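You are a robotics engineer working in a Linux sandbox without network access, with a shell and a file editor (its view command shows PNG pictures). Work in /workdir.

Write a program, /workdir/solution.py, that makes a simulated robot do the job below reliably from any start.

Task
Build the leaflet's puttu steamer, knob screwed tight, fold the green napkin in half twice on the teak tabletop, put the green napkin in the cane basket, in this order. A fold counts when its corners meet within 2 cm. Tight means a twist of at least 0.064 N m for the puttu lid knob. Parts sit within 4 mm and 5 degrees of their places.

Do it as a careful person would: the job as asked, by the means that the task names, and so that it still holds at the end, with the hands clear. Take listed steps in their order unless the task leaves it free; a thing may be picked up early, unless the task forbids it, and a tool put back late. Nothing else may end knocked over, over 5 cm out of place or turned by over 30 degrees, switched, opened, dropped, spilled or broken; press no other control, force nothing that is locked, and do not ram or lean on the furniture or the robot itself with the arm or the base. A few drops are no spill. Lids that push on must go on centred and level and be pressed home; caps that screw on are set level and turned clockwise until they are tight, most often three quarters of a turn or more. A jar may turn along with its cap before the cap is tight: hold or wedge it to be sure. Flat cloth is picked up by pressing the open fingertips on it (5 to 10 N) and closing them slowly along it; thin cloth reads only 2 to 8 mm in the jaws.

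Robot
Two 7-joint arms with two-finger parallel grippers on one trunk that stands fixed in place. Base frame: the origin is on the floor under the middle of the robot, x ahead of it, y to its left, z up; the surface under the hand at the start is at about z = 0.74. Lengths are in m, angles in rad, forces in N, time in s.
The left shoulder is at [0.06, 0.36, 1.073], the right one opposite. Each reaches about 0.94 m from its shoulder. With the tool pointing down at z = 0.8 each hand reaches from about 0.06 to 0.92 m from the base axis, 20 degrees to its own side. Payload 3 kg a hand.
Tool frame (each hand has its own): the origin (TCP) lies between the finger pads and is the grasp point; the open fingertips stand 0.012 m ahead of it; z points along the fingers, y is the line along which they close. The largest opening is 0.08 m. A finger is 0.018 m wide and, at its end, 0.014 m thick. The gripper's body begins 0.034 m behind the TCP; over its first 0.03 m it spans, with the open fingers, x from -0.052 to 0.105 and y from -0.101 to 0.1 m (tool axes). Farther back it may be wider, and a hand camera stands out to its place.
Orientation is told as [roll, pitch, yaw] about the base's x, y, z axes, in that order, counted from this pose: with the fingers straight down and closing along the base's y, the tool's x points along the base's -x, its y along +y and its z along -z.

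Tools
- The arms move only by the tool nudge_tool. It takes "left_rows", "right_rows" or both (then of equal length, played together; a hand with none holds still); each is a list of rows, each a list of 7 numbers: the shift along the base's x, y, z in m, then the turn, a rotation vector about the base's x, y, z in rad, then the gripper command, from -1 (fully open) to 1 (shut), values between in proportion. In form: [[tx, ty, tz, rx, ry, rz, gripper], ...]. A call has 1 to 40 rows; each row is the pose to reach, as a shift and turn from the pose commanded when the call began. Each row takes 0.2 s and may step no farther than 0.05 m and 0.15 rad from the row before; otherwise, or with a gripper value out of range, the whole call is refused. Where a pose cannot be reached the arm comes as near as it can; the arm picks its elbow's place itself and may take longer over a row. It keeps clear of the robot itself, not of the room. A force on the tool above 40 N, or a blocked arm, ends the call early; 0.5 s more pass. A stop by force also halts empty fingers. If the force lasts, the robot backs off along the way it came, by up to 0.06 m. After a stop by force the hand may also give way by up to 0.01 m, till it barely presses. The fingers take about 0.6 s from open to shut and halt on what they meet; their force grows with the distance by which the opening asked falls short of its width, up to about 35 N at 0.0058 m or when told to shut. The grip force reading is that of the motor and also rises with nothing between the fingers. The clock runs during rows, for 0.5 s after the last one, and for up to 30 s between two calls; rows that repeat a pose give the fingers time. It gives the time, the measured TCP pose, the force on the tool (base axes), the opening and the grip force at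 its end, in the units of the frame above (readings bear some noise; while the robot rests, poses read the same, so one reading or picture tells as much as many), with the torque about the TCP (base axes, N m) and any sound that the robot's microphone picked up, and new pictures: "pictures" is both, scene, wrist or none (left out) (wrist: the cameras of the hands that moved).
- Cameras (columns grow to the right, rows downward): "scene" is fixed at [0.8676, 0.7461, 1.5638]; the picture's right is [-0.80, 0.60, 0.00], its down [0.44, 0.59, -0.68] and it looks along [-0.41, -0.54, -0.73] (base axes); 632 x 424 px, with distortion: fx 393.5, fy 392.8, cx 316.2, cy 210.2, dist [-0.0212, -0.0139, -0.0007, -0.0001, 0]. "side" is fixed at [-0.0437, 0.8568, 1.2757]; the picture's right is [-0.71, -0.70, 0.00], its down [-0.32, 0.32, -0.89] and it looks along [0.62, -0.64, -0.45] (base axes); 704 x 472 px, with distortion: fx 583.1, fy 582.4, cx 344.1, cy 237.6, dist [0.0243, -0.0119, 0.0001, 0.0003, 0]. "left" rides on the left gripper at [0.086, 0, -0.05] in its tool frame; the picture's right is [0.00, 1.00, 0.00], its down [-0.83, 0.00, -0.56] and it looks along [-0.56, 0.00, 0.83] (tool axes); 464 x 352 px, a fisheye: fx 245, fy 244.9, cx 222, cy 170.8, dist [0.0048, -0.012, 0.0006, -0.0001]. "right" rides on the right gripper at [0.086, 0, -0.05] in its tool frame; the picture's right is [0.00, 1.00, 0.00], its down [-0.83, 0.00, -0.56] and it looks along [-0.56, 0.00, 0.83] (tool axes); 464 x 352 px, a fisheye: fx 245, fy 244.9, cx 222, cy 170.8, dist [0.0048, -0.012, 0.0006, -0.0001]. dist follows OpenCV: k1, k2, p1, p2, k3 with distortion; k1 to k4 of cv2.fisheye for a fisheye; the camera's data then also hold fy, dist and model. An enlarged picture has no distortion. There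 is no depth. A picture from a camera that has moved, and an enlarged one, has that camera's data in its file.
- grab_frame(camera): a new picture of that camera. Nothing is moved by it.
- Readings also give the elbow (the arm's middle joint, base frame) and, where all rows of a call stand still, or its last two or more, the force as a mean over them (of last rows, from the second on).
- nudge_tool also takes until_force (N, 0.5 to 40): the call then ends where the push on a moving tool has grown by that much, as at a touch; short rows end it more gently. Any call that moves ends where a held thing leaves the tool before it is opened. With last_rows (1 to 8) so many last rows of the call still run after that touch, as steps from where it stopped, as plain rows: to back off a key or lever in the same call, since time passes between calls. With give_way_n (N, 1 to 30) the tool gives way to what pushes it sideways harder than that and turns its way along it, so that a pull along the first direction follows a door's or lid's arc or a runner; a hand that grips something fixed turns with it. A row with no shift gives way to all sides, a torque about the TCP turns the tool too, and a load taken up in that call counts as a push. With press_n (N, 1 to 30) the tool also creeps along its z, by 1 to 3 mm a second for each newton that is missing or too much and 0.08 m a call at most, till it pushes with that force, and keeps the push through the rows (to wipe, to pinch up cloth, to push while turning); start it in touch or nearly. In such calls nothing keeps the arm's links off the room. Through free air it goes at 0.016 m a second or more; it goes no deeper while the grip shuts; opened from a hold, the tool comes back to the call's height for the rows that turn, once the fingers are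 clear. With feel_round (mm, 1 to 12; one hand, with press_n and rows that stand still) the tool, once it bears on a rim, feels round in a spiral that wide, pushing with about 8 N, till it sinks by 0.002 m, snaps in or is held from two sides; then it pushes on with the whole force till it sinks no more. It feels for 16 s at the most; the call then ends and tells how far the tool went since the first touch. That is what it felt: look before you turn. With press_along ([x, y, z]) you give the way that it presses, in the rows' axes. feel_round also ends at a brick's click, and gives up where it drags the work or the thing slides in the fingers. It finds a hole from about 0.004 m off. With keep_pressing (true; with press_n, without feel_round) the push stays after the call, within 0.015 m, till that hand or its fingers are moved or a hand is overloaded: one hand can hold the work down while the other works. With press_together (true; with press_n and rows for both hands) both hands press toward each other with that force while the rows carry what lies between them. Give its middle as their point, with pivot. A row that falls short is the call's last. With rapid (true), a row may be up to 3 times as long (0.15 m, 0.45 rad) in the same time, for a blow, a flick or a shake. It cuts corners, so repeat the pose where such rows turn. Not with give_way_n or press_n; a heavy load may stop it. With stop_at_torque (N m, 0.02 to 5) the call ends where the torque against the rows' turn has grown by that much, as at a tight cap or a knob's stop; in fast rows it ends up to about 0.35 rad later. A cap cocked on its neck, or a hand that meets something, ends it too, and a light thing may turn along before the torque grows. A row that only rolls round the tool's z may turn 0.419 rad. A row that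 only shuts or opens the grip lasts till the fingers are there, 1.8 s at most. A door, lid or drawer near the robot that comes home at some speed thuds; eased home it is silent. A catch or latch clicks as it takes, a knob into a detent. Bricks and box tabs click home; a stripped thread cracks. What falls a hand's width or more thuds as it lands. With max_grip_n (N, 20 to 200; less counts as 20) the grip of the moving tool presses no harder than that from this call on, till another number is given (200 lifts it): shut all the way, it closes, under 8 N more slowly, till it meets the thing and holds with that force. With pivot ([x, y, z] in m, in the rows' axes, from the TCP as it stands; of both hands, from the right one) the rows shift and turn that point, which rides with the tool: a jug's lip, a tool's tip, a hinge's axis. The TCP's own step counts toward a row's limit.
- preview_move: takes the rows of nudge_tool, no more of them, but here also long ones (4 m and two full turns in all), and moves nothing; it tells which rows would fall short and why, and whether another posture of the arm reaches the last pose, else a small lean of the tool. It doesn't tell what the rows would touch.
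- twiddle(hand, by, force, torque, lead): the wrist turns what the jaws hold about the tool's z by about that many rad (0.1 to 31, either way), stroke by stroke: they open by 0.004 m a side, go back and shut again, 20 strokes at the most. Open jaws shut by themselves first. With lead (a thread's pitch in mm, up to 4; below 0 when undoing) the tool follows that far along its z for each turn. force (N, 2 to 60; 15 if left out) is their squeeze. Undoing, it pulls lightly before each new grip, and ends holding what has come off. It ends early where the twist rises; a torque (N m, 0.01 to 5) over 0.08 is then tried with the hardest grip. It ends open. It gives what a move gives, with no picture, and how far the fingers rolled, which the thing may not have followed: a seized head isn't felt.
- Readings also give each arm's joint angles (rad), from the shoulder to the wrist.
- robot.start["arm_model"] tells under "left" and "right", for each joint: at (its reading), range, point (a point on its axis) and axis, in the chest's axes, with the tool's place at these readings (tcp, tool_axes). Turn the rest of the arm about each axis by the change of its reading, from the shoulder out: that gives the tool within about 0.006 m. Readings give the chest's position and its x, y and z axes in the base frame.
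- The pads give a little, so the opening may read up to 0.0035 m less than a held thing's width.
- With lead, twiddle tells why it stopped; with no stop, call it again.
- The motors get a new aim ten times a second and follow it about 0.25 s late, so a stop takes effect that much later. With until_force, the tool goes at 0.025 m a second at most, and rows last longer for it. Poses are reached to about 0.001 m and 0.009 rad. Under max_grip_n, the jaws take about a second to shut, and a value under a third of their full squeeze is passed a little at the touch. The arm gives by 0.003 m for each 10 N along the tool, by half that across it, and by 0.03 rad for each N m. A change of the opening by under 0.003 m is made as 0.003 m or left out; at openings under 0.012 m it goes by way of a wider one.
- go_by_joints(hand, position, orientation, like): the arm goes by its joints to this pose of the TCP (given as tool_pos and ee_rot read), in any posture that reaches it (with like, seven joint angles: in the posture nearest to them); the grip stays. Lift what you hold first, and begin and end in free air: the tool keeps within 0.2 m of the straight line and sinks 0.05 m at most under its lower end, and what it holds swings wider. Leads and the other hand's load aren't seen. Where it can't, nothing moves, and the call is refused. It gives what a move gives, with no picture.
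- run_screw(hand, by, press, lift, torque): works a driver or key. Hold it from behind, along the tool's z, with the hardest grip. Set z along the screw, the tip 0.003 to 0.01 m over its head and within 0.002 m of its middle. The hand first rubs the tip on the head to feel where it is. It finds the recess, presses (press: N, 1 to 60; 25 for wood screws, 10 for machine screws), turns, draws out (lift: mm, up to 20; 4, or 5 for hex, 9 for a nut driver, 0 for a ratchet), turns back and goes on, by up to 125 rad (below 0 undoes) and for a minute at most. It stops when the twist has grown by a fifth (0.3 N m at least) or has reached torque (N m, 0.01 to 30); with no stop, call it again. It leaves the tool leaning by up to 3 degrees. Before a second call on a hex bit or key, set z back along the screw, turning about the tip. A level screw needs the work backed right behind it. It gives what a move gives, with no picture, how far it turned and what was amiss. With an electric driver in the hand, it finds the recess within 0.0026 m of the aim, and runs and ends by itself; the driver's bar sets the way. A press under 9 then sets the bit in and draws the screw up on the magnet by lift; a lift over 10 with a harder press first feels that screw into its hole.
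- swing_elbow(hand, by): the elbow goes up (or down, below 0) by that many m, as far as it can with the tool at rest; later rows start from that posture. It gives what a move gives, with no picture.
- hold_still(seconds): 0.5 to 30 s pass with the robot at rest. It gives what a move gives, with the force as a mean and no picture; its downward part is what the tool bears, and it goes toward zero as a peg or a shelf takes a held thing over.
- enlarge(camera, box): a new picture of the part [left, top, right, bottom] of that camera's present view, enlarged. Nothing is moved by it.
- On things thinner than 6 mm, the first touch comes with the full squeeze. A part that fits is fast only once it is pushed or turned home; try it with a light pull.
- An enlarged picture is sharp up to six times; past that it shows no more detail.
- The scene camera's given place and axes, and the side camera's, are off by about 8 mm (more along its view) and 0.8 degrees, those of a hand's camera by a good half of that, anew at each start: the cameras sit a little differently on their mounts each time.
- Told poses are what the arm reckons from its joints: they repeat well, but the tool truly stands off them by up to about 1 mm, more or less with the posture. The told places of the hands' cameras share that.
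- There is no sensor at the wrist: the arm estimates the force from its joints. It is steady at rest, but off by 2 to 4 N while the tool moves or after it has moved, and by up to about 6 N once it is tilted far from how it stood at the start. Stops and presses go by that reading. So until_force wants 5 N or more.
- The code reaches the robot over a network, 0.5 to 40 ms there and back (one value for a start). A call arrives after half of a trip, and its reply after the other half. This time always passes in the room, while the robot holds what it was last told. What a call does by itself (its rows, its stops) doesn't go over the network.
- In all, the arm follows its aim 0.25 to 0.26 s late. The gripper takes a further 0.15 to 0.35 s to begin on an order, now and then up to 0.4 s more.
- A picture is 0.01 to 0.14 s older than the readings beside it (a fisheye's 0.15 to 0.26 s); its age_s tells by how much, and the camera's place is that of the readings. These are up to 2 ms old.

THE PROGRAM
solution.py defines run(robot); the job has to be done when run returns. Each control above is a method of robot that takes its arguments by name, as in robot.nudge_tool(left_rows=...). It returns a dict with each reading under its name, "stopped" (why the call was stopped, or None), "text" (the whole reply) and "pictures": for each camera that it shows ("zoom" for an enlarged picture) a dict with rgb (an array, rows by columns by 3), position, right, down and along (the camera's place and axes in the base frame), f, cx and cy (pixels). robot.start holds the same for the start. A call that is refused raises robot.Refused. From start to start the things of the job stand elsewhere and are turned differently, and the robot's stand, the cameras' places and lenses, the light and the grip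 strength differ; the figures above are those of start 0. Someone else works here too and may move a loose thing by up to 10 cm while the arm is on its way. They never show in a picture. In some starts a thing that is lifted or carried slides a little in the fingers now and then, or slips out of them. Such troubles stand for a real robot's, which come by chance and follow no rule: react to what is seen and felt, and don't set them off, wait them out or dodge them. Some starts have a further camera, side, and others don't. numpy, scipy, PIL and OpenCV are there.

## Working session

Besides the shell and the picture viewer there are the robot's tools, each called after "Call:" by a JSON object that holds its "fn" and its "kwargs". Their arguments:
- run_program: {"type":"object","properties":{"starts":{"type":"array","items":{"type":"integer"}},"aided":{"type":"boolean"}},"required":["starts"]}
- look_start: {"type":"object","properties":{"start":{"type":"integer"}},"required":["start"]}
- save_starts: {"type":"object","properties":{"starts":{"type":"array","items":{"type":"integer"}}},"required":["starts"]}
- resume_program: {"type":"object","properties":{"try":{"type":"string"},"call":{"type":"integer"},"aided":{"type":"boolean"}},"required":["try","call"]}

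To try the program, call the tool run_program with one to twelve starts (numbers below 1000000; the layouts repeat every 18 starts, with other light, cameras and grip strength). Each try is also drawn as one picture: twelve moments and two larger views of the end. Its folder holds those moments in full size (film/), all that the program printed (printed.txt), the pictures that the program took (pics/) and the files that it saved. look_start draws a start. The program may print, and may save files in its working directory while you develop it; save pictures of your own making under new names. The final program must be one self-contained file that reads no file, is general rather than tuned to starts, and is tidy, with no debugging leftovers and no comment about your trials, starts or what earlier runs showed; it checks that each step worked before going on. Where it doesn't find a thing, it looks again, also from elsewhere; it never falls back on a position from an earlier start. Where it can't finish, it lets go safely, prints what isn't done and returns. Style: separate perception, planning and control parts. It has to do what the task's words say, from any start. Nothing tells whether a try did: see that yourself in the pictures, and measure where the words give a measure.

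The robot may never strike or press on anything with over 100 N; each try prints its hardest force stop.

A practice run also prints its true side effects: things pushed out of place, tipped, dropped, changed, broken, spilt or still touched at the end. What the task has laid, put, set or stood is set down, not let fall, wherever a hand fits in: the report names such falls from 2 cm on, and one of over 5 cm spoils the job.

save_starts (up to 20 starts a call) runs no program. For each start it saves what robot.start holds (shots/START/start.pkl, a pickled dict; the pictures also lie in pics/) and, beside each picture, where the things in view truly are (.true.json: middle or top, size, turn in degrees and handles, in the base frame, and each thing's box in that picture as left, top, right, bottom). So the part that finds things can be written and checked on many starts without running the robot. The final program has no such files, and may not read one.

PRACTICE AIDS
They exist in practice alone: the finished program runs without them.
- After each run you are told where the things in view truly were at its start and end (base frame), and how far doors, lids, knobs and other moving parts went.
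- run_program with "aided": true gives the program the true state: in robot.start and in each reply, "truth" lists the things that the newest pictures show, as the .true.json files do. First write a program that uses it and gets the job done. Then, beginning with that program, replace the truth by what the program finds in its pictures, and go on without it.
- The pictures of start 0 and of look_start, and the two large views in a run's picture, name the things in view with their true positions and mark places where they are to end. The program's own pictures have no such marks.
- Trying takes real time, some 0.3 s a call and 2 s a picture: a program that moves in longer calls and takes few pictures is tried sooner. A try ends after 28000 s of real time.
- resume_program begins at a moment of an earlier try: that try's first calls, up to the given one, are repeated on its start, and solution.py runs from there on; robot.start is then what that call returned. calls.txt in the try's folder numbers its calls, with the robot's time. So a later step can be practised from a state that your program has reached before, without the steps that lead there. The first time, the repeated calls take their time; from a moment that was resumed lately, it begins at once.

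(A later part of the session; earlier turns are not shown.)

```bash
cd /workdir; ls; ls src dev; wc -l src/*
```

```text
__pycache__
dev
pics
runs
shots
solution.py
src
start0
tmp
dev:
base.py
dbg.py
exp.sh
lib.py
mk.sh
plaid.py
prof.py
t_col.py
t_lay.py
t_nap.py
t_room.py
tile.py

src:
00_geometry.py
10_camera.py
20_shapes.py
22_fit.py
24_room.py
30_napkin.py
40_kinematics.py
42_clearance.py
60_rig.py
  119 src/00_geometry.py
  120 src/10_camera.py
  144 src/20_shapes.py
   88 src/22_fit.py
  175 src/24_room.py
   71 src/30_napkin.py
   57 src/40_kinematics.py
   59 src/42_clearance.py
  104 src/60_rig.py
  937 total
```

```bash
cd /workdir; cat src/00_geometry.py src/10_camera.py src/20_shapes.py
```

```text
"""Build the puttu steamer, fold the green napkin twice and lay it in the cane basket.

The file has three parts: perception (pictures to places), planning (places to
hand poses) and control (hand poses to robot calls, each step checked).
"""
import functools
import itertools
from dataclasses import dataclass, field, replace

import cv2
import numpy as np
from scipy import ndimage, optimize
from scipy.spatial.transform import Rotation

HANDS = ("left", "right")
UP = np.array([0.0, 0.0, 1.0])
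FINGERS_DOWN = np.diag([-1.0, 1.0, -1.0])
FULL_OPENING = 0.08
FINGERTIP = 0.012


class StepFailed(Exception):
    """A step could not be carried out or did not pass its check."""


def other(hand):
    return "right" if hand == "left" else "left"


def vec(*values):
    return np.array(values, dtype=float)


def norm(v):
    return np.linalg.norm(v, axis=-1)


def unit(v):
    v = np.asarray(v, dtype=float)
    return v / np.maximum(norm(v), 1e-12)[..., None]


def level(v):
    """The horizontal part of a vector."""
    return vec(v[0], v[1], 0.0)


def at_height(p, z):
    return vec(p[0], p[1], z)


def heading(v):
    return float(np.arctan2(v[1], v[0]))


def toward(angle):
    return vec(np.cos(angle), np.sin(angle), 0.0)


def wrap(angle):
    return (angle + np.pi) % (2 * np.pi) - np.pi


def angle_between(a, b):
    return float(np.arccos(np.clip(unit(a) @ unit(b), -1.0, 1.0)))


def turn(rotation_vector):
    return Rotation.from_rotvec(rotation_vector).as_matrix()


def turn_vector(matrix):
    return Rotation.from_matrix(matrix).as_rotvec()


def turn_onto(a, b):
    """The smallest rotation that takes direction a to direction b."""
    axis = np.cross(a, b)
    if norm(axis) < 1e-9:
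        axis = np.cross(a, vec(0.6, 0.48, 0.64))
    return turn(unit(axis) * angle_between(a, b))


def pointing_down(yaw=0.0, lean=(0.0, 0.0)):
    """Tool axes with the fingers down, turned by yaw; the fingertips swing toward lean (rad)."""
    return turn(vec(lean[1], -lean[0], 0.0)) @ turn(UP * yaw) @ FINGERS_DOWN


@dataclass(frozen=True)
class Pose:
    p: np.ndarray
    R: np.ndarray

    def __matmul__(self, local):
        if isinstance(local, Pose):
            return Pose(self.p + self.R @ local.p, self.R @ local.R)
        return self.p + np.asarray(local) @ self.R.T

    def inverse(self):
        return Pose(-self.R.T @ self.p, self.R.T)

    def shifted(self, shift):
        return Pose(self.p + shift, self.R)

    def raised(self, height):
        return self.shifted(UP * height)

    def nudged(self, change):
        """Shifted by change[:3] and turned about its own origin by change[3:]."""
        return Pose(self.p + change[:3], turn(change[3:]) @ self.R)

    def blend(self, goal, share):
        return self.nudged(share * np.r_[goal.p - self.p, turn_vector(goal.R @ self.R.T)])

    @property
    def axis(self):
        return self.R[:, 2]


# ---------------------------------------------------------------------------
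# Perception: cameras
# ---------------------------------------------------------------------------

BRIGHTNESS, WARMTH, YELLOWNESS = range(3)
TEAK = vec(0.0, 0.76, -0.02)
LEAST_WARMTH = 0.45


@dataclass
class Mount:
    """What is known of a hand camera: its shift and turn off the told place, in its own axes, and its colour cast."""
    error: np.ndarray = field(default_factory=lambda: np.zeros(6))
    cast: np.ndarray = field(default_factory=lambda: np.zeros(3))


class View:
    """One picture with its camera; `tool` is the pose of the hand that carries the camera."""

    def __init__(self, picture, tool, opening, mount):
        self.rgb = picture["rgb"]
        self.size = np.array(self.rgb.shape[1::-1])
        self.focal = vec(picture["f"], picture.get("fy", picture["f"]))
        self.centre = vec(picture["cx"], picture["cy"])
        self.fisheye = picture["dist"] if picture.get("model") == "fisheye" else None
        axes = np.array([picture["right"], picture["down"], picture["along"]]).T
        self.told = Pose(np.array(picture["position"]), Rotation.from_matrix(axes).as_matrix())
        self.tool, self.opening, self.mount = tool, opening, mount

    def camera(self, error=None):
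        error = self.mount.error if error is None else error
        return self.told @ Pose(error[:3], turn(error[3:]))

    def project(self, points, error=None):
        camera = self.camera(error)
        local = (np.asarray(points) - camera.p) @ camera.R
        flat = local[..., :2] / np.maximum(local[..., 2:], 1e-3)
        if self.fisheye is not None:
            radius = norm(flat)[..., None] + 1e-12
            angle = np.arctan(radius)
            flat = flat / radius * angle * np.polyval([*self.fisheye[::-1], 1.0], angle ** 2)
        return self.centre + self.focal * flat

    def pixels_per_metre(self, points):
        return self.focal[0] / norm(points - self.told.p)

    def raw_colours(self):
        red, green, blue = cv2.split(np.log(cv2.GaussianBlur(self.rgb.astype(np.float32), (0, 0), 0.8) + 4))
        return cv2.merge([green, red - blue, 2 * green - red - blue])

    @property
    def colours(self):
        """Brightness, warmth and yellowness of each pixel, on a logarithmic scale."""
        return self.raw_colours - self.mount.cast.astype(np.float32)

    def hidden(self):
        """A mask of the border and of what the gripper hides."""
        mask = np.pad(np.zeros(self.size[::-1] - 4, np.uint8), 2, constant_values=255)
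        hiding = [*hand_boxes(self.opening)[:4] + [[-0.0015], [0.0015]], [(-0.03, -0.102, -0.07), (0.028, 0.102, -0.034)]]
        for box in hiding:
            corners = self.tool @ np.array(list(itertools.product(*np.transpose(box))))
            cv2.fillConvexPoly(mask, cv2.convexHull(self.project(corners).clip(-9999, 9999).astype(np.int32)), 255)
        return mask | (self.rgb.max(axis=2) == 0)

    def sees(self, pixels):
        return sample(self.hidden, pixels) == 0


def sample(image, pixels):
    """The image's values at the pixels, interpolated."""
    flat = np.asarray(pixels, dtype=np.float32).reshape(-1, 2).clip(-9999, 9999)
    padded = np.pad(flat, ((0, 1024 - len(flat) % 1024), (0, 0))).reshape(-1, 1024, 2)
    values = cv2.remap(image, padded, None, cv2.INTER_LINEAR, borderMode=cv2.BORDER_REPLICATE)
    return values.reshape(-1, *image.shape[2:])[:len(flat)].reshape(*pixels.shape[:-1], *image.shape[2:])


class Plan:
    """A picture laid on a level plane and seen from above; rows run along x, columns along y."""

    def __init__(self, view, low, high, height, step=0.001):
        self.low, self.step, self.height = np.array(low[:2]), step, height
        x, y = np.meshgrid(np.arange(low[0], high[0], step), np.arange(low[1], high[1], step), indexing="ij")
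        self.grid = np.dstack([x, y, np.full_like(x, height)])
        pixels = view.project(self.grid)
        self.seen = view.sees(pixels)
        self.brightness, self.warmth, self.yellowness = cv2.split(sample(view.colours, pixels))

    def points(self, cells):
        """The places of cells given as (column, row)."""
        cells = np.reshape(cells, (-1, 2))
        return np.c_[self.low + cells[:, ::-1] * self.step, np.full(len(cells), self.height)]

    def cells(self, points):
        return ((points[..., :2] - self.low) / self.step)[..., ::-1]

    def at(self, image, points):
        return ndimage.map_coordinates(image, np.moveaxis(self.cells(points)[..., ::-1], -1, 0), order=0)

    def morph(self, mask, operation, diameter):
        disc = cv2.getStructuringElement(cv2.MORPH_ELLIPSE, (int(diameter / self.step) | 1,) * 2)
        return cv2.morphologyEx(mask.astype(np.uint8), operation, disc) > 0

    def outline(self, mask):
        return self.points(max(cv2.findContours(mask.astype(np.uint8), cv2.RETR_EXTERNAL, cv2.CHAIN_APPROX_NONE)[0], key=len))


def largest_patch(mask):
    labels, _ = ndimage.label(mask)
    return ndimage.binary_fill_holes(labels == 1 + np.argmax(np.bincount(labels.ravel(), minlength=2)[1:]))


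def bounding_rectangle(points):
    """The pose (x along the longer side, away from the robot) and the sides of the least rectangle round level points."""
    middle, sides, degrees = cv2.minAreaRect((1000 * points[:, :2]).astype(np.float32))
    yaw = np.radians(degrees + 90 * (sides[0] < sides[1]))
    return Pose(at_height(np.array(middle) / 1000, points[0, 2]), turn(UP * wrap(2 * yaw) / 2)), np.sort(sides)[::-1] / 1000


# ---------------------------------------------------------------------------
# Perception: models of the things
# ---------------------------------------------------------------------------

def ring(radius, height, count):
    angles = np.linspace(0, 2 * np.pi, count, endpoint=False)
    return np.c_[radius * np.cos(angles), radius * np.sin(angles), np.full(count, height)]


def subdivided(line, spacing):
    """Points along a polyline, with the direction of the line at each."""
    pieces = [(a + share * (b - a), unit(b - a)) for a, b in itertools.pairwise(line)
              for count in [int(norm(b - a) / spacing) + 1] for share in (np.arange(count) + 0.5) / count]
    return np.array(pieces).transpose(1, 0, 2)


@dataclass(frozen=True, eq=False)
class Turned:
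    """A solid of revolution about z: its profile (radius, height) from the foot up, and its sharp rims."""
    profile: np.ndarray
    rims: np.ndarray

    def surface(self):
        closed = np.r_[[(0, self.profile[0, 1])], self.profile, [(0, self.profile[-1, 1])]]
        outline = np.r_[self.profile, subdivided(closed, 0.008)[0]]
        return np.concatenate([ring(r, z, int(2 * np.pi * r / 0.006) + 6) for r, z in outline])

    def contains(self, points, margin=0.0):
        radii, heights = self.profile.T
        radius = np.interp(points[..., 2], heights + 1e-7 * np.arange(len(heights)), radii)
        return (norm(points[..., :2]) < radius + margin) & (np.abs(points[..., 2] - heights[[0, -1]].mean()) < np.ptp(heights) / 2 + margin)

    def flanks(self):
        return subdivided(self.profile, 0.003)

    def contour(self, eye):
        """Points and tangents of the rims and of the flanks where they turn away from the eye."""
        rims = np.concatenate([ring(r, z, int(1200 * r) + 10) for r, z in self.rims])
        places, slopes = self.flanks
        cosines = (places[:, 0] + slopes[:, 0] * (eye[2] - places[:, 1]) / np.maximum(slopes[:, 1], 1e-6)) / (norm(eye[:2]) + 1e-9)
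        limb = np.abs(cosines) < 0.97
        points, tangents = [rims], [unit(np.cross(UP, rims))]
        for side in (-1, 1):
            angles = heading(eye) + side * np.arccos(cosines[limb])
            for result, (radial, axial) in ((points, places[limb].T), (tangents, slopes[limb].T)):
                result.append(np.c_[radial * np.cos(angles), radial * np.sin(angles), axial])
        return np.concatenate(points), np.concatenate(tangents)


@dataclass(frozen=True, eq=False)
class Part:
    """A part of the steamer. Its frame has the origin in the middle of the foot, z up the axis and x along the handle."""
    name: str
    body: Turned
    side_tilt: float
    handle: Turned = None

    @property
    def height(self):
        return self.body.profile[-1, 1]

    @property
    def radius(self):
        return self.body.profile[:, 0].max()

    @property
    def solids(self):
        return [(Pose(np.zeros(3), np.eye(3)), self.body)] + [(HANDLE_FRAME, self.handle)] * (self.handle is not None)

    def surface(self):
        return np.concatenate([frame @ solid.surface for frame, solid in self.solids])

    def contains(self, points, margin=0.0):
        return np.any([solid.contains(frame.inverse() @ points, margin) for frame, solid in self.solids], axis=0)

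    def hides(self, points, eye):
        rays = points[:, None] + unit(eye - points)[:, None] * np.geomspace(0.002, 0.16, 24)[:, None]
        return self.contains(rays, -0.0006).any(axis=1)

    def contour(self, eye):
        pieces = [(frame @ points, tangents @ frame.R.T) for frame, solid in self.solids
                  for points, tangents in [solid.contour(frame.inverse() @ eye)]]
        points, tangents = map(np.concatenate, zip(*pieces))
        shown = ~self.hides(points, eye)
        return points[shown], tangents[shown]

    def contrast(self, steps):
        return np.hypot(0.5 * steps[..., BRIGHTNESS], steps[..., WARMTH])


@dataclass(frozen=True, eq=False)
class Slab:
    """A yellowish box on the table, with its origin in the middle of its underside."""
    name: str
    size: np.ndarray

    @property
    def corners(self):
        return np.array([(1, 1, 2), (-1, 1, 2), (-1, -1, 2), (1, -1, 2), (1, 1, 2)]) * self.size / 2

    def covers(self, points, margin=0.0):
        return (np.abs(points[..., :2]) < self.size[:2] / 2 + margin).all(axis=-1)

    def contour(self, eye):
        """The upper edges of the sides that face away from the eye."""
        points, tangents = subdivided(self.corners, 0.008)
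        straight = norm(points[:, None] - self.corners).min(axis=1) > 0.03
        shown = straight & ((np.cross(tangents, UP) * (eye - points)).sum(axis=1) < 0)
        return points[shown], tangents[shown]

    def contrast(self, steps):
        return np.maximum(2 * steps[..., YELLOWNESS] - 2 * np.abs(steps[..., WARMTH]), 0)


def millimetres(*rows):
    return np.array(rows, dtype=float) / 1000


def turned(profile, rims):
    return Turned(millimetres(*profile), millimetres(*rims))


HANDLE_FRAME = Pose(vec(0, 0, 0.048), turn(vec(0, np.pi / 2, 0)))
POT = Part("pot", turned([(48, 0), (56.5, 10), (57.5, 45), (52, 58), (35.5, 78), (35.5, 98)], [(35.3, 98)]), np.radians(90))
NOZZLE = Part("nozzle", turned([(32, 0), (32, 8), (40, 8), (40, 10), (9, 22), (9, 41), (5, 44)], [(40, 10), (4.5, 44)]),
              np.radians(136))
CUP = Part("cup", turned([(22, 0), (22, 2), (13.8, 8.5), (13.8, 16), (24, 18), (36.5, 34), (43, 62)], [(42.7, 62), (22, 1)]),
           np.radians(68), turned([(7, 45), (7, 92)], [(7, 92)]))
SIEVE = Part("sieve", turned([(21, 0), (21, 3), (4.5, 3), (4.5, 12), (6.5, 12), (6.5, 28)], [(21, 3), (6, 28)]), np.radians(120))
LID = Part("lid", turned([(37.5, 0), (37.5, 6), (45, 6), (45, 9), (36, 14.5), (20, 20.5), (7.2, 22), (7.2, 30), (2.5, 30), (2.5, 40)],
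                         [(45, 9), (7.2, 30)]), np.radians(144))
KNOB = Part("knob", turned([(9.5, 0), (11.5, 3), (11.5, 16), (9.5, 19)], [(11.5, 16), (11.5, 3)]), np.radians(90))
PARTS = (POT, NOZZLE, CUP, SIEVE, LID, KNOB)

TABLE = 0.74
BOARD = Slab("board", vec(0.34, 0.26, 0.01))
BASKET = Slab("basket", vec(0.25, 0.25, 0.035))
BASKET_FLOOR = 0.005
LEAFLET_WIDTH, LEAFLET_DEPTH, LEAFLET_HEIGHT = 0.42, 0.2, 0.27
```

```bash
cd /workdir; cat src/22_fit.py src/24_room.py
```

```text
# ---------------------------------------------------------------------------
# Perception: fitting models to edges
# ---------------------------------------------------------------------------

FREE = vec(0.02, 0.02, 0.02, 0.5, 0.5, 0.5)
FLAT = vec(0.02, 0.02, 1e-5, 1e-5, 1e-5, 0.2)
MOUNT_SPREAD = vec(0.003, 0.003, 0.004, 0.006, 0.006, 0.006)
EDGE_NOISE = 0.002
ROUGH, FINE = (0.008, 0.006, 0.004, 0.003, 0.002, 0.0015), (0.003, 0.002, 0.0012, 0.0008)


class Edges:
    """The edges that a picture shows near the contour of a model."""

    def __init__(self, model, pose, view, reach, others=()):
        eye = view.camera().p
        points, tangents = model.contour(pose.inverse() @ eye)
        places = pose @ points
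        pixels = view.project(places)
        along = view.project(pose @ (points + 0.001 * tangents)) - pixels
        scale = view.pixels_per_metre(places)
        shown = view.sees(pixels) & (norm(along) > 0.0003 * scale)
        for part, at in others:
            shown &= ~part.hides(at.inverse() @ places, at.inverse() @ eye)
        self.view, self.points, self.scale = view, points[shown], scale[shown]
        self.normals = unit(along[shown])[:, ::-1] * (1, -1)
        span = max(2.0, reach * np.median(self.scale)) if shown.any() else 2.0
        offsets = np.arange(-np.ceil(2 * span) - 3, np.ceil(2 * span) + 4) / 2
        across = pixels[shown, None] + offsets[:, None] * self.normals[:, None]
        beside = 1.5 * unit(along[shown])[:, None]
        profile = sum(sample(view.raw_colours, across + k * beside) for k in (-1, 0, 1)) / 3
        contrast = model.contrast(profile[:, 4:] - profile[:, :-4])
        offsets = offsets[2:-2]
        peak = np.pad((contrast[:, 1:-1] >= contrast[:, :-2]) & (contrast[:, 1:-1] > contrast[:, 2:]), ((0, 0), (1, 1)))
        best = np.argmax(peak * np.sqrt(contrast) * np.exp(-0.5 * (offsets / span) ** 2), axis=1).clip(1, len(offsets) - 2)
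        before, top, after = (contrast[np.arange(len(best)), best + k] for k in (-1, 0, 1))
        self.offsets = offsets[best] + 0.25 * np.clip((after - before) / np.maximum(2 * top - before - after, 1e-6), -1, 1)
        self.strengths = peak.any(axis=1) * np.clip((top - 0.03) / 0.12, 0, 1)
        self.found = pixels[shown] + self.offsets[:, None] * self.normals

    def misses(self, pose, error=None):
        """How far the contour lies off the edges, in metres."""
        return ((self.view.project(pose @ self.points, error) - self.found) * self.normals).sum(axis=1) / self.scale

    @property
    def agreement(self):
        tolerance = np.maximum(0.8, 0.0005 * self.scale)
        return self.strengths * np.exp(-0.5 * (self.offsets / tolerance) ** 2)


def fit(poses, views, reaches, spread=None, others=(), mount=None):
    """Move the models {model: pose} onto the edges in the views; with a mount, find the camera's place as well."""
    start, error = dict(poses), None if mount is None else mount.error
    spreads = np.concatenate([spread if spread is not None else FLAT if isinstance(model, Slab) else FREE for model in poses])
    spreads = spreads if mount is None else np.r_[spreads, MOUNT_SPREAD]
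    change = np.zeros(len(spreads))

    def moved(values):
        return {model: pose.nudged(values[6 * i:6 * i + 6]) for i, (model, pose) in enumerate(start.items())}

    for reach in reaches:
        poses = moved(change)
        hiding = [*others, *((model, pose) for model, pose in poses.items() if isinstance(model, Part))]
        found = [(model, Edges(model, pose, view, reach, [h for h in hiding if h[0] is not model]))
                 for model, pose in poses.items() for view in views]

        def misses(values):
            placed = moved(values)
            return np.concatenate([edges.misses(placed[model], None if mount is None else error + values[-6:]) for model, edges in found])

        miss = misses(change)
        slopes = np.array([misses(change + 1e-5 * step) - miss for step in np.eye(len(change))]).T / 1e-5
        strengths, step = np.concatenate([edges.strengths for _, edges in found]), np.zeros(len(change))
        for _ in range(4):
            weights = strengths / (1 + ((miss + slopes @ step) / (0.25 * reach)) ** 2) / EDGE_NOISE ** 2
            step = -np.linalg.solve(slopes.T * weights @ slopes + np.diag(spreads ** -2.0), slopes.T * weights @ miss + change / spreads ** 2)
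        change += step
        if mount is not None:
            mount.error = error + change[-6:]
    return moved(change)


def agreement(model, pose, views, others=()):
    """The share of the model's contour that the pictures bear out."""
    marks = np.concatenate([Edges(model, pose, view, 0.001, others).agreement for view in views])
    return marks.sum() / (len(marks) + 8)


# ---------------------------------------------------------------------------
# Perception: the table and what stands on it
# ---------------------------------------------------------------------------

@dataclass
class Room:
    """The table's front edge (x), its ends (y), and where the things on it are."""
    front: float = 0.2
    ends: tuple = (-1.0, 1.0)
    board: Pose = None
    basket: Pose = None
    leaflet: Pose = None
    napkin: np.ndarray = field(default_factory=lambda: np.empty((0, 3)))
    parts: dict = field(default_factory=dict)

    def floor(self, points):
        """The height of what a thing would stand on."""
        on_board, in_basket = BOARD.covers(self.board.inverse() @ points), BASKET.covers(self.basket.inverse() @ points)
        return TABLE + BOARD.size[2] * on_board + BASKET_FLOOR * in_basket

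    def is_open_table(self, points, margin=0.0):
        """Whether the points lie over the table and before the leaflet."""
        inside = (points[..., 0] > self.front + margin) & (points[..., 1] > self.ends[0] + margin) & (points[..., 1] < self.ends[1] - margin)
        if self.leaflet is None:
            return inside
        local = self.leaflet.inverse() @ points
        return inside & ((local[..., 0] < -margin) | (np.abs(local[..., 1]) > LEAFLET_WIDTH / 2 + margin))


def colour_cast(view):
    """How far the camera shows the teak, which fills most of the picture, off its true colour."""
    colours = view.raw_colours[(view.hidden == 0) & (view.raw_colours[..., WARMTH] > LEAST_WARMTH)]
    return (np.median(colours, axis=0) - TEAK) * (0, 1, 1)


def whole_table(view, height=TABLE):
    return Plan(view, (0.1, -1.0), (1.1, 1.1), height, 0.002)


def find_slab(slab, view, least, most):
    """The pose of the board or the basket: the patch of warm colour with a yellowness between least and most."""
    plan = whole_table(view, TABLE + slab.size[2])
    yellowness = cv2.GaussianBlur(plan.yellowness, (0, 0), 1.5)
    mask = plan.seen & (plan.warmth > LEAST_WARMTH) & (least < yellowness) & (yellowness < most)
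    mask = largest_patch(plan.morph(plan.morph(mask, cv2.MORPH_OPEN, 0.014), cv2.MORPH_CLOSE, 0.02))
    if mask.sum() * plan.step ** 2 < 0.35 * slab.size[0] * slab.size[1]:
        raise StepFailed(f"the {slab.name} is not in sight")
    pose = bounding_rectangle(plan.outline(mask))[0]
    return fit({slab: Pose(at_height(pose.p, TABLE), pose.R)}, [view], (0.03, 0.02, 0.012, 0.008, 0.005))[slab]


def find_board(view):
    return find_slab(BOARD, view, 0.34, 2.0)


def find_basket(view):
    return find_slab(BASKET, view, 0.09, 0.34)


def find_leaflet(plan, front, ends):
    """The middle of the leaflet's front foot, with x toward its back."""
    x, y = plan.grid[..., 0], plan.grid[..., 1]
    pale = plan.seen & (plan.warmth < LEAST_WARMTH) & (plan.yellowness < 0.2)
    pale &= (x > front + 0.3) & (x < front + 0.7) & (y > ends[0]) & (y < ends[1] - 0.02)
    mask = largest_patch(plan.morph(pale, cv2.MORPH_OPEN, 0.03))
    if mask.sum() * plan.step ** 2 < 0.012:
        return None
    hull = cv2.convexHull((1000 * plan.outline(mask)[:, :2]).astype(np.float32))
    corners = np.pad(cv2.approxPolyDP(hull, 8, True)[:, 0] / 1000, ((0, 0), (0, 1)), constant_values=TABLE)
    feet = [(a, b) for a, b in zip(corners, np.roll(corners, 1, axis=0)) if unit(b - a)[1] > 0.9]
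    if not feet:
        return None
    first, last = max(feet, key=lambda foot: norm(foot[1] - foot[0]))
    along = unit(last - first)
    middle = first + along * LEAFLET_WIDTH / 2 if abs(first[1]) < abs(last[1]) else last - along * LEAFLET_WIDTH / 2
    return Pose(middle, turn(UP * (heading(along) - np.pi / 2)))


def find_room(view):
    plan = whole_table(view)
    top = largest_patch(plan.morph(plan.seen & (plan.warmth > 0.8 * LEAST_WARMTH), cv2.MORPH_OPEN, 0.01))
    if top.mean() < 0.1:
        raise StepFailed("the table is not in sight")
    columns = top.sum(axis=0) * plan.step > 0.1
    front = plan.low[0] + plan.step * np.percentile(top.argmax(axis=0)[columns], 30)
    ends = tuple(plan.grid[0, columns, 1][[0, -1]])
    return Room(front, ends, find_board(view), find_basket(view), find_leaflet(plan, front, ends))


# ---------------------------------------------------------------------------
# Perception: finding the steamer's parts
# ---------------------------------------------------------------------------

GOOD_MATCH = 0.42


def greyness(view):
    return np.clip((LEAST_WARMTH + 0.1 - view.colours[..., WARMTH]) / 0.2, 0, 1)


def resting_turns(part, upright):
    """The ways in which the part can lie on a level surface."""
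    if upright:
        return [np.eye(3)]
    return [turn(vec(np.pi, 0, 0))] + [turn(toward(angle) * part.side_tilt) for angle in np.arange(16) * np.pi / 8]


def likely_poses(part, views, room, upright, others, count=3):
    """The resting poses, over the whole table, at which the part's main rim best parts grey from warm colour."""
    x, y = np.meshgrid(np.arange(room.front, room.front + 0.65, 0.004), np.arange(*room.ends, 0.004))
    spots = np.c_[x.ravel(), y.ravel(), np.zeros(x.size)]
    spots = spots[room.is_open_table(spots)]
    radius, height = part.body.rims[0]
    greys = [greyness(view) * (view.colours[..., YELLOWNESS] < 0.25) for view in views]

    def shade(points):
        """The mean greyness of rows of points, and the number of views that see them."""
        pixels = [view.project(points) for view in views]
        seen = np.array([view.sees(at) for view, at in zip(views, pixels)])
        values = np.array([sample(grey, at) for grey, at in zip(greys, pixels)])
        return (values * seen).sum(axis=(0, 2)) / (seen.sum(axis=(0, 2)) + 0.1), seen.mean(axis=2).sum(axis=0)

    found, spotted = [], {}
    for R in resting_turns(part, upright):
        rise = round((R @ (UP * height))[2] - (part.body.surface @ R.T)[:, 2].min(), 3)
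        if rise not in spotted:
            centres = spots + np.outer(room.floor(spots) + rise, UP)
            grey, seen = shade(centres[:, None])
            spotted[rise] = centres[(grey > 0.45) & (seen > len(views) / 2)]
        centres = spotted[rise]
        for other_part, at in others:
            centres = centres[~other_part.contains(at.inverse() @ centres, 0.008)]
        inner, outer = (shade(centres[:, None] + ring(r, 0, 16) @ R.T)[0] for r in (radius - 0.004, radius + 0.005))
        found += [(inner[i] - 0.7 * outer[i], centres[i], R) for i in np.argsort(0.7 * outer - inner)[:200]]
    chosen = []
    for _, centre, R in sorted(found, key=lambda entry: -entry[0]):
        if all(norm(centre - pose @ (UP * height)) > radius / 2 or angle_between(R[:, 2], pose.axis) > 0.6 for pose in chosen):
            chosen.append(Pose(centre - R @ (UP * height), R))
        if len(chosen) == count * (1 if upright else 3):
            break
    return chosen


def with_handle(part, pose, views):
    """The pose turned about the part's axis to where its dark handle is."""
    if part.handle is None:
        return pose
    poses = [pose @ Pose(np.zeros(3), turn(UP * angle)) for angle in np.arange(120) * np.pi / 60]
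    rods = np.array([at @ HANDLE_FRAME @ np.outer(np.linspace(0.052, 0.088, 8), UP) for at in poses])
    colours = np.array([sample(view.colours, view.project(rods)) for view in views])
    return poses[np.argmin((colours[..., BRIGHTNESS] + 2 * colours[..., WARMTH].clip(0, LEAST_WARMTH + 0.2)).mean(axis=(0, 2)))]


def refine(part, pose, views, others=()):
    """The pose that fits the pictures best near the given one, and how well it fits."""
    bare = replace(part, handle=None)
    pose = fit({bare: pose}, views, ROUGH, others=others)[bare]
    pose = fit({part: with_handle(part, pose, views)}, views, FINE, others=others)[part]
    return pose, agreement(part, pose, views, others)


def find_part(part, views, room):
    others = [(known, pose) for known, pose in room.parts.items() if known is not part]
    best = (None, 0.0)
    for upright in (True, False):
        for guess in likely_poses(part, views, room, upright, others):
            pose, match = refine(part, guess, views, others)
            lowest = (pose @ part.surface)[:, 2].min()
            if match > best[1] and TABLE - 0.008 < lowest < TABLE + 0.02:
                best = (pose, match)
        if best[1] > GOOD_MATCH and part is not KNOB:
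            break
    return best
```

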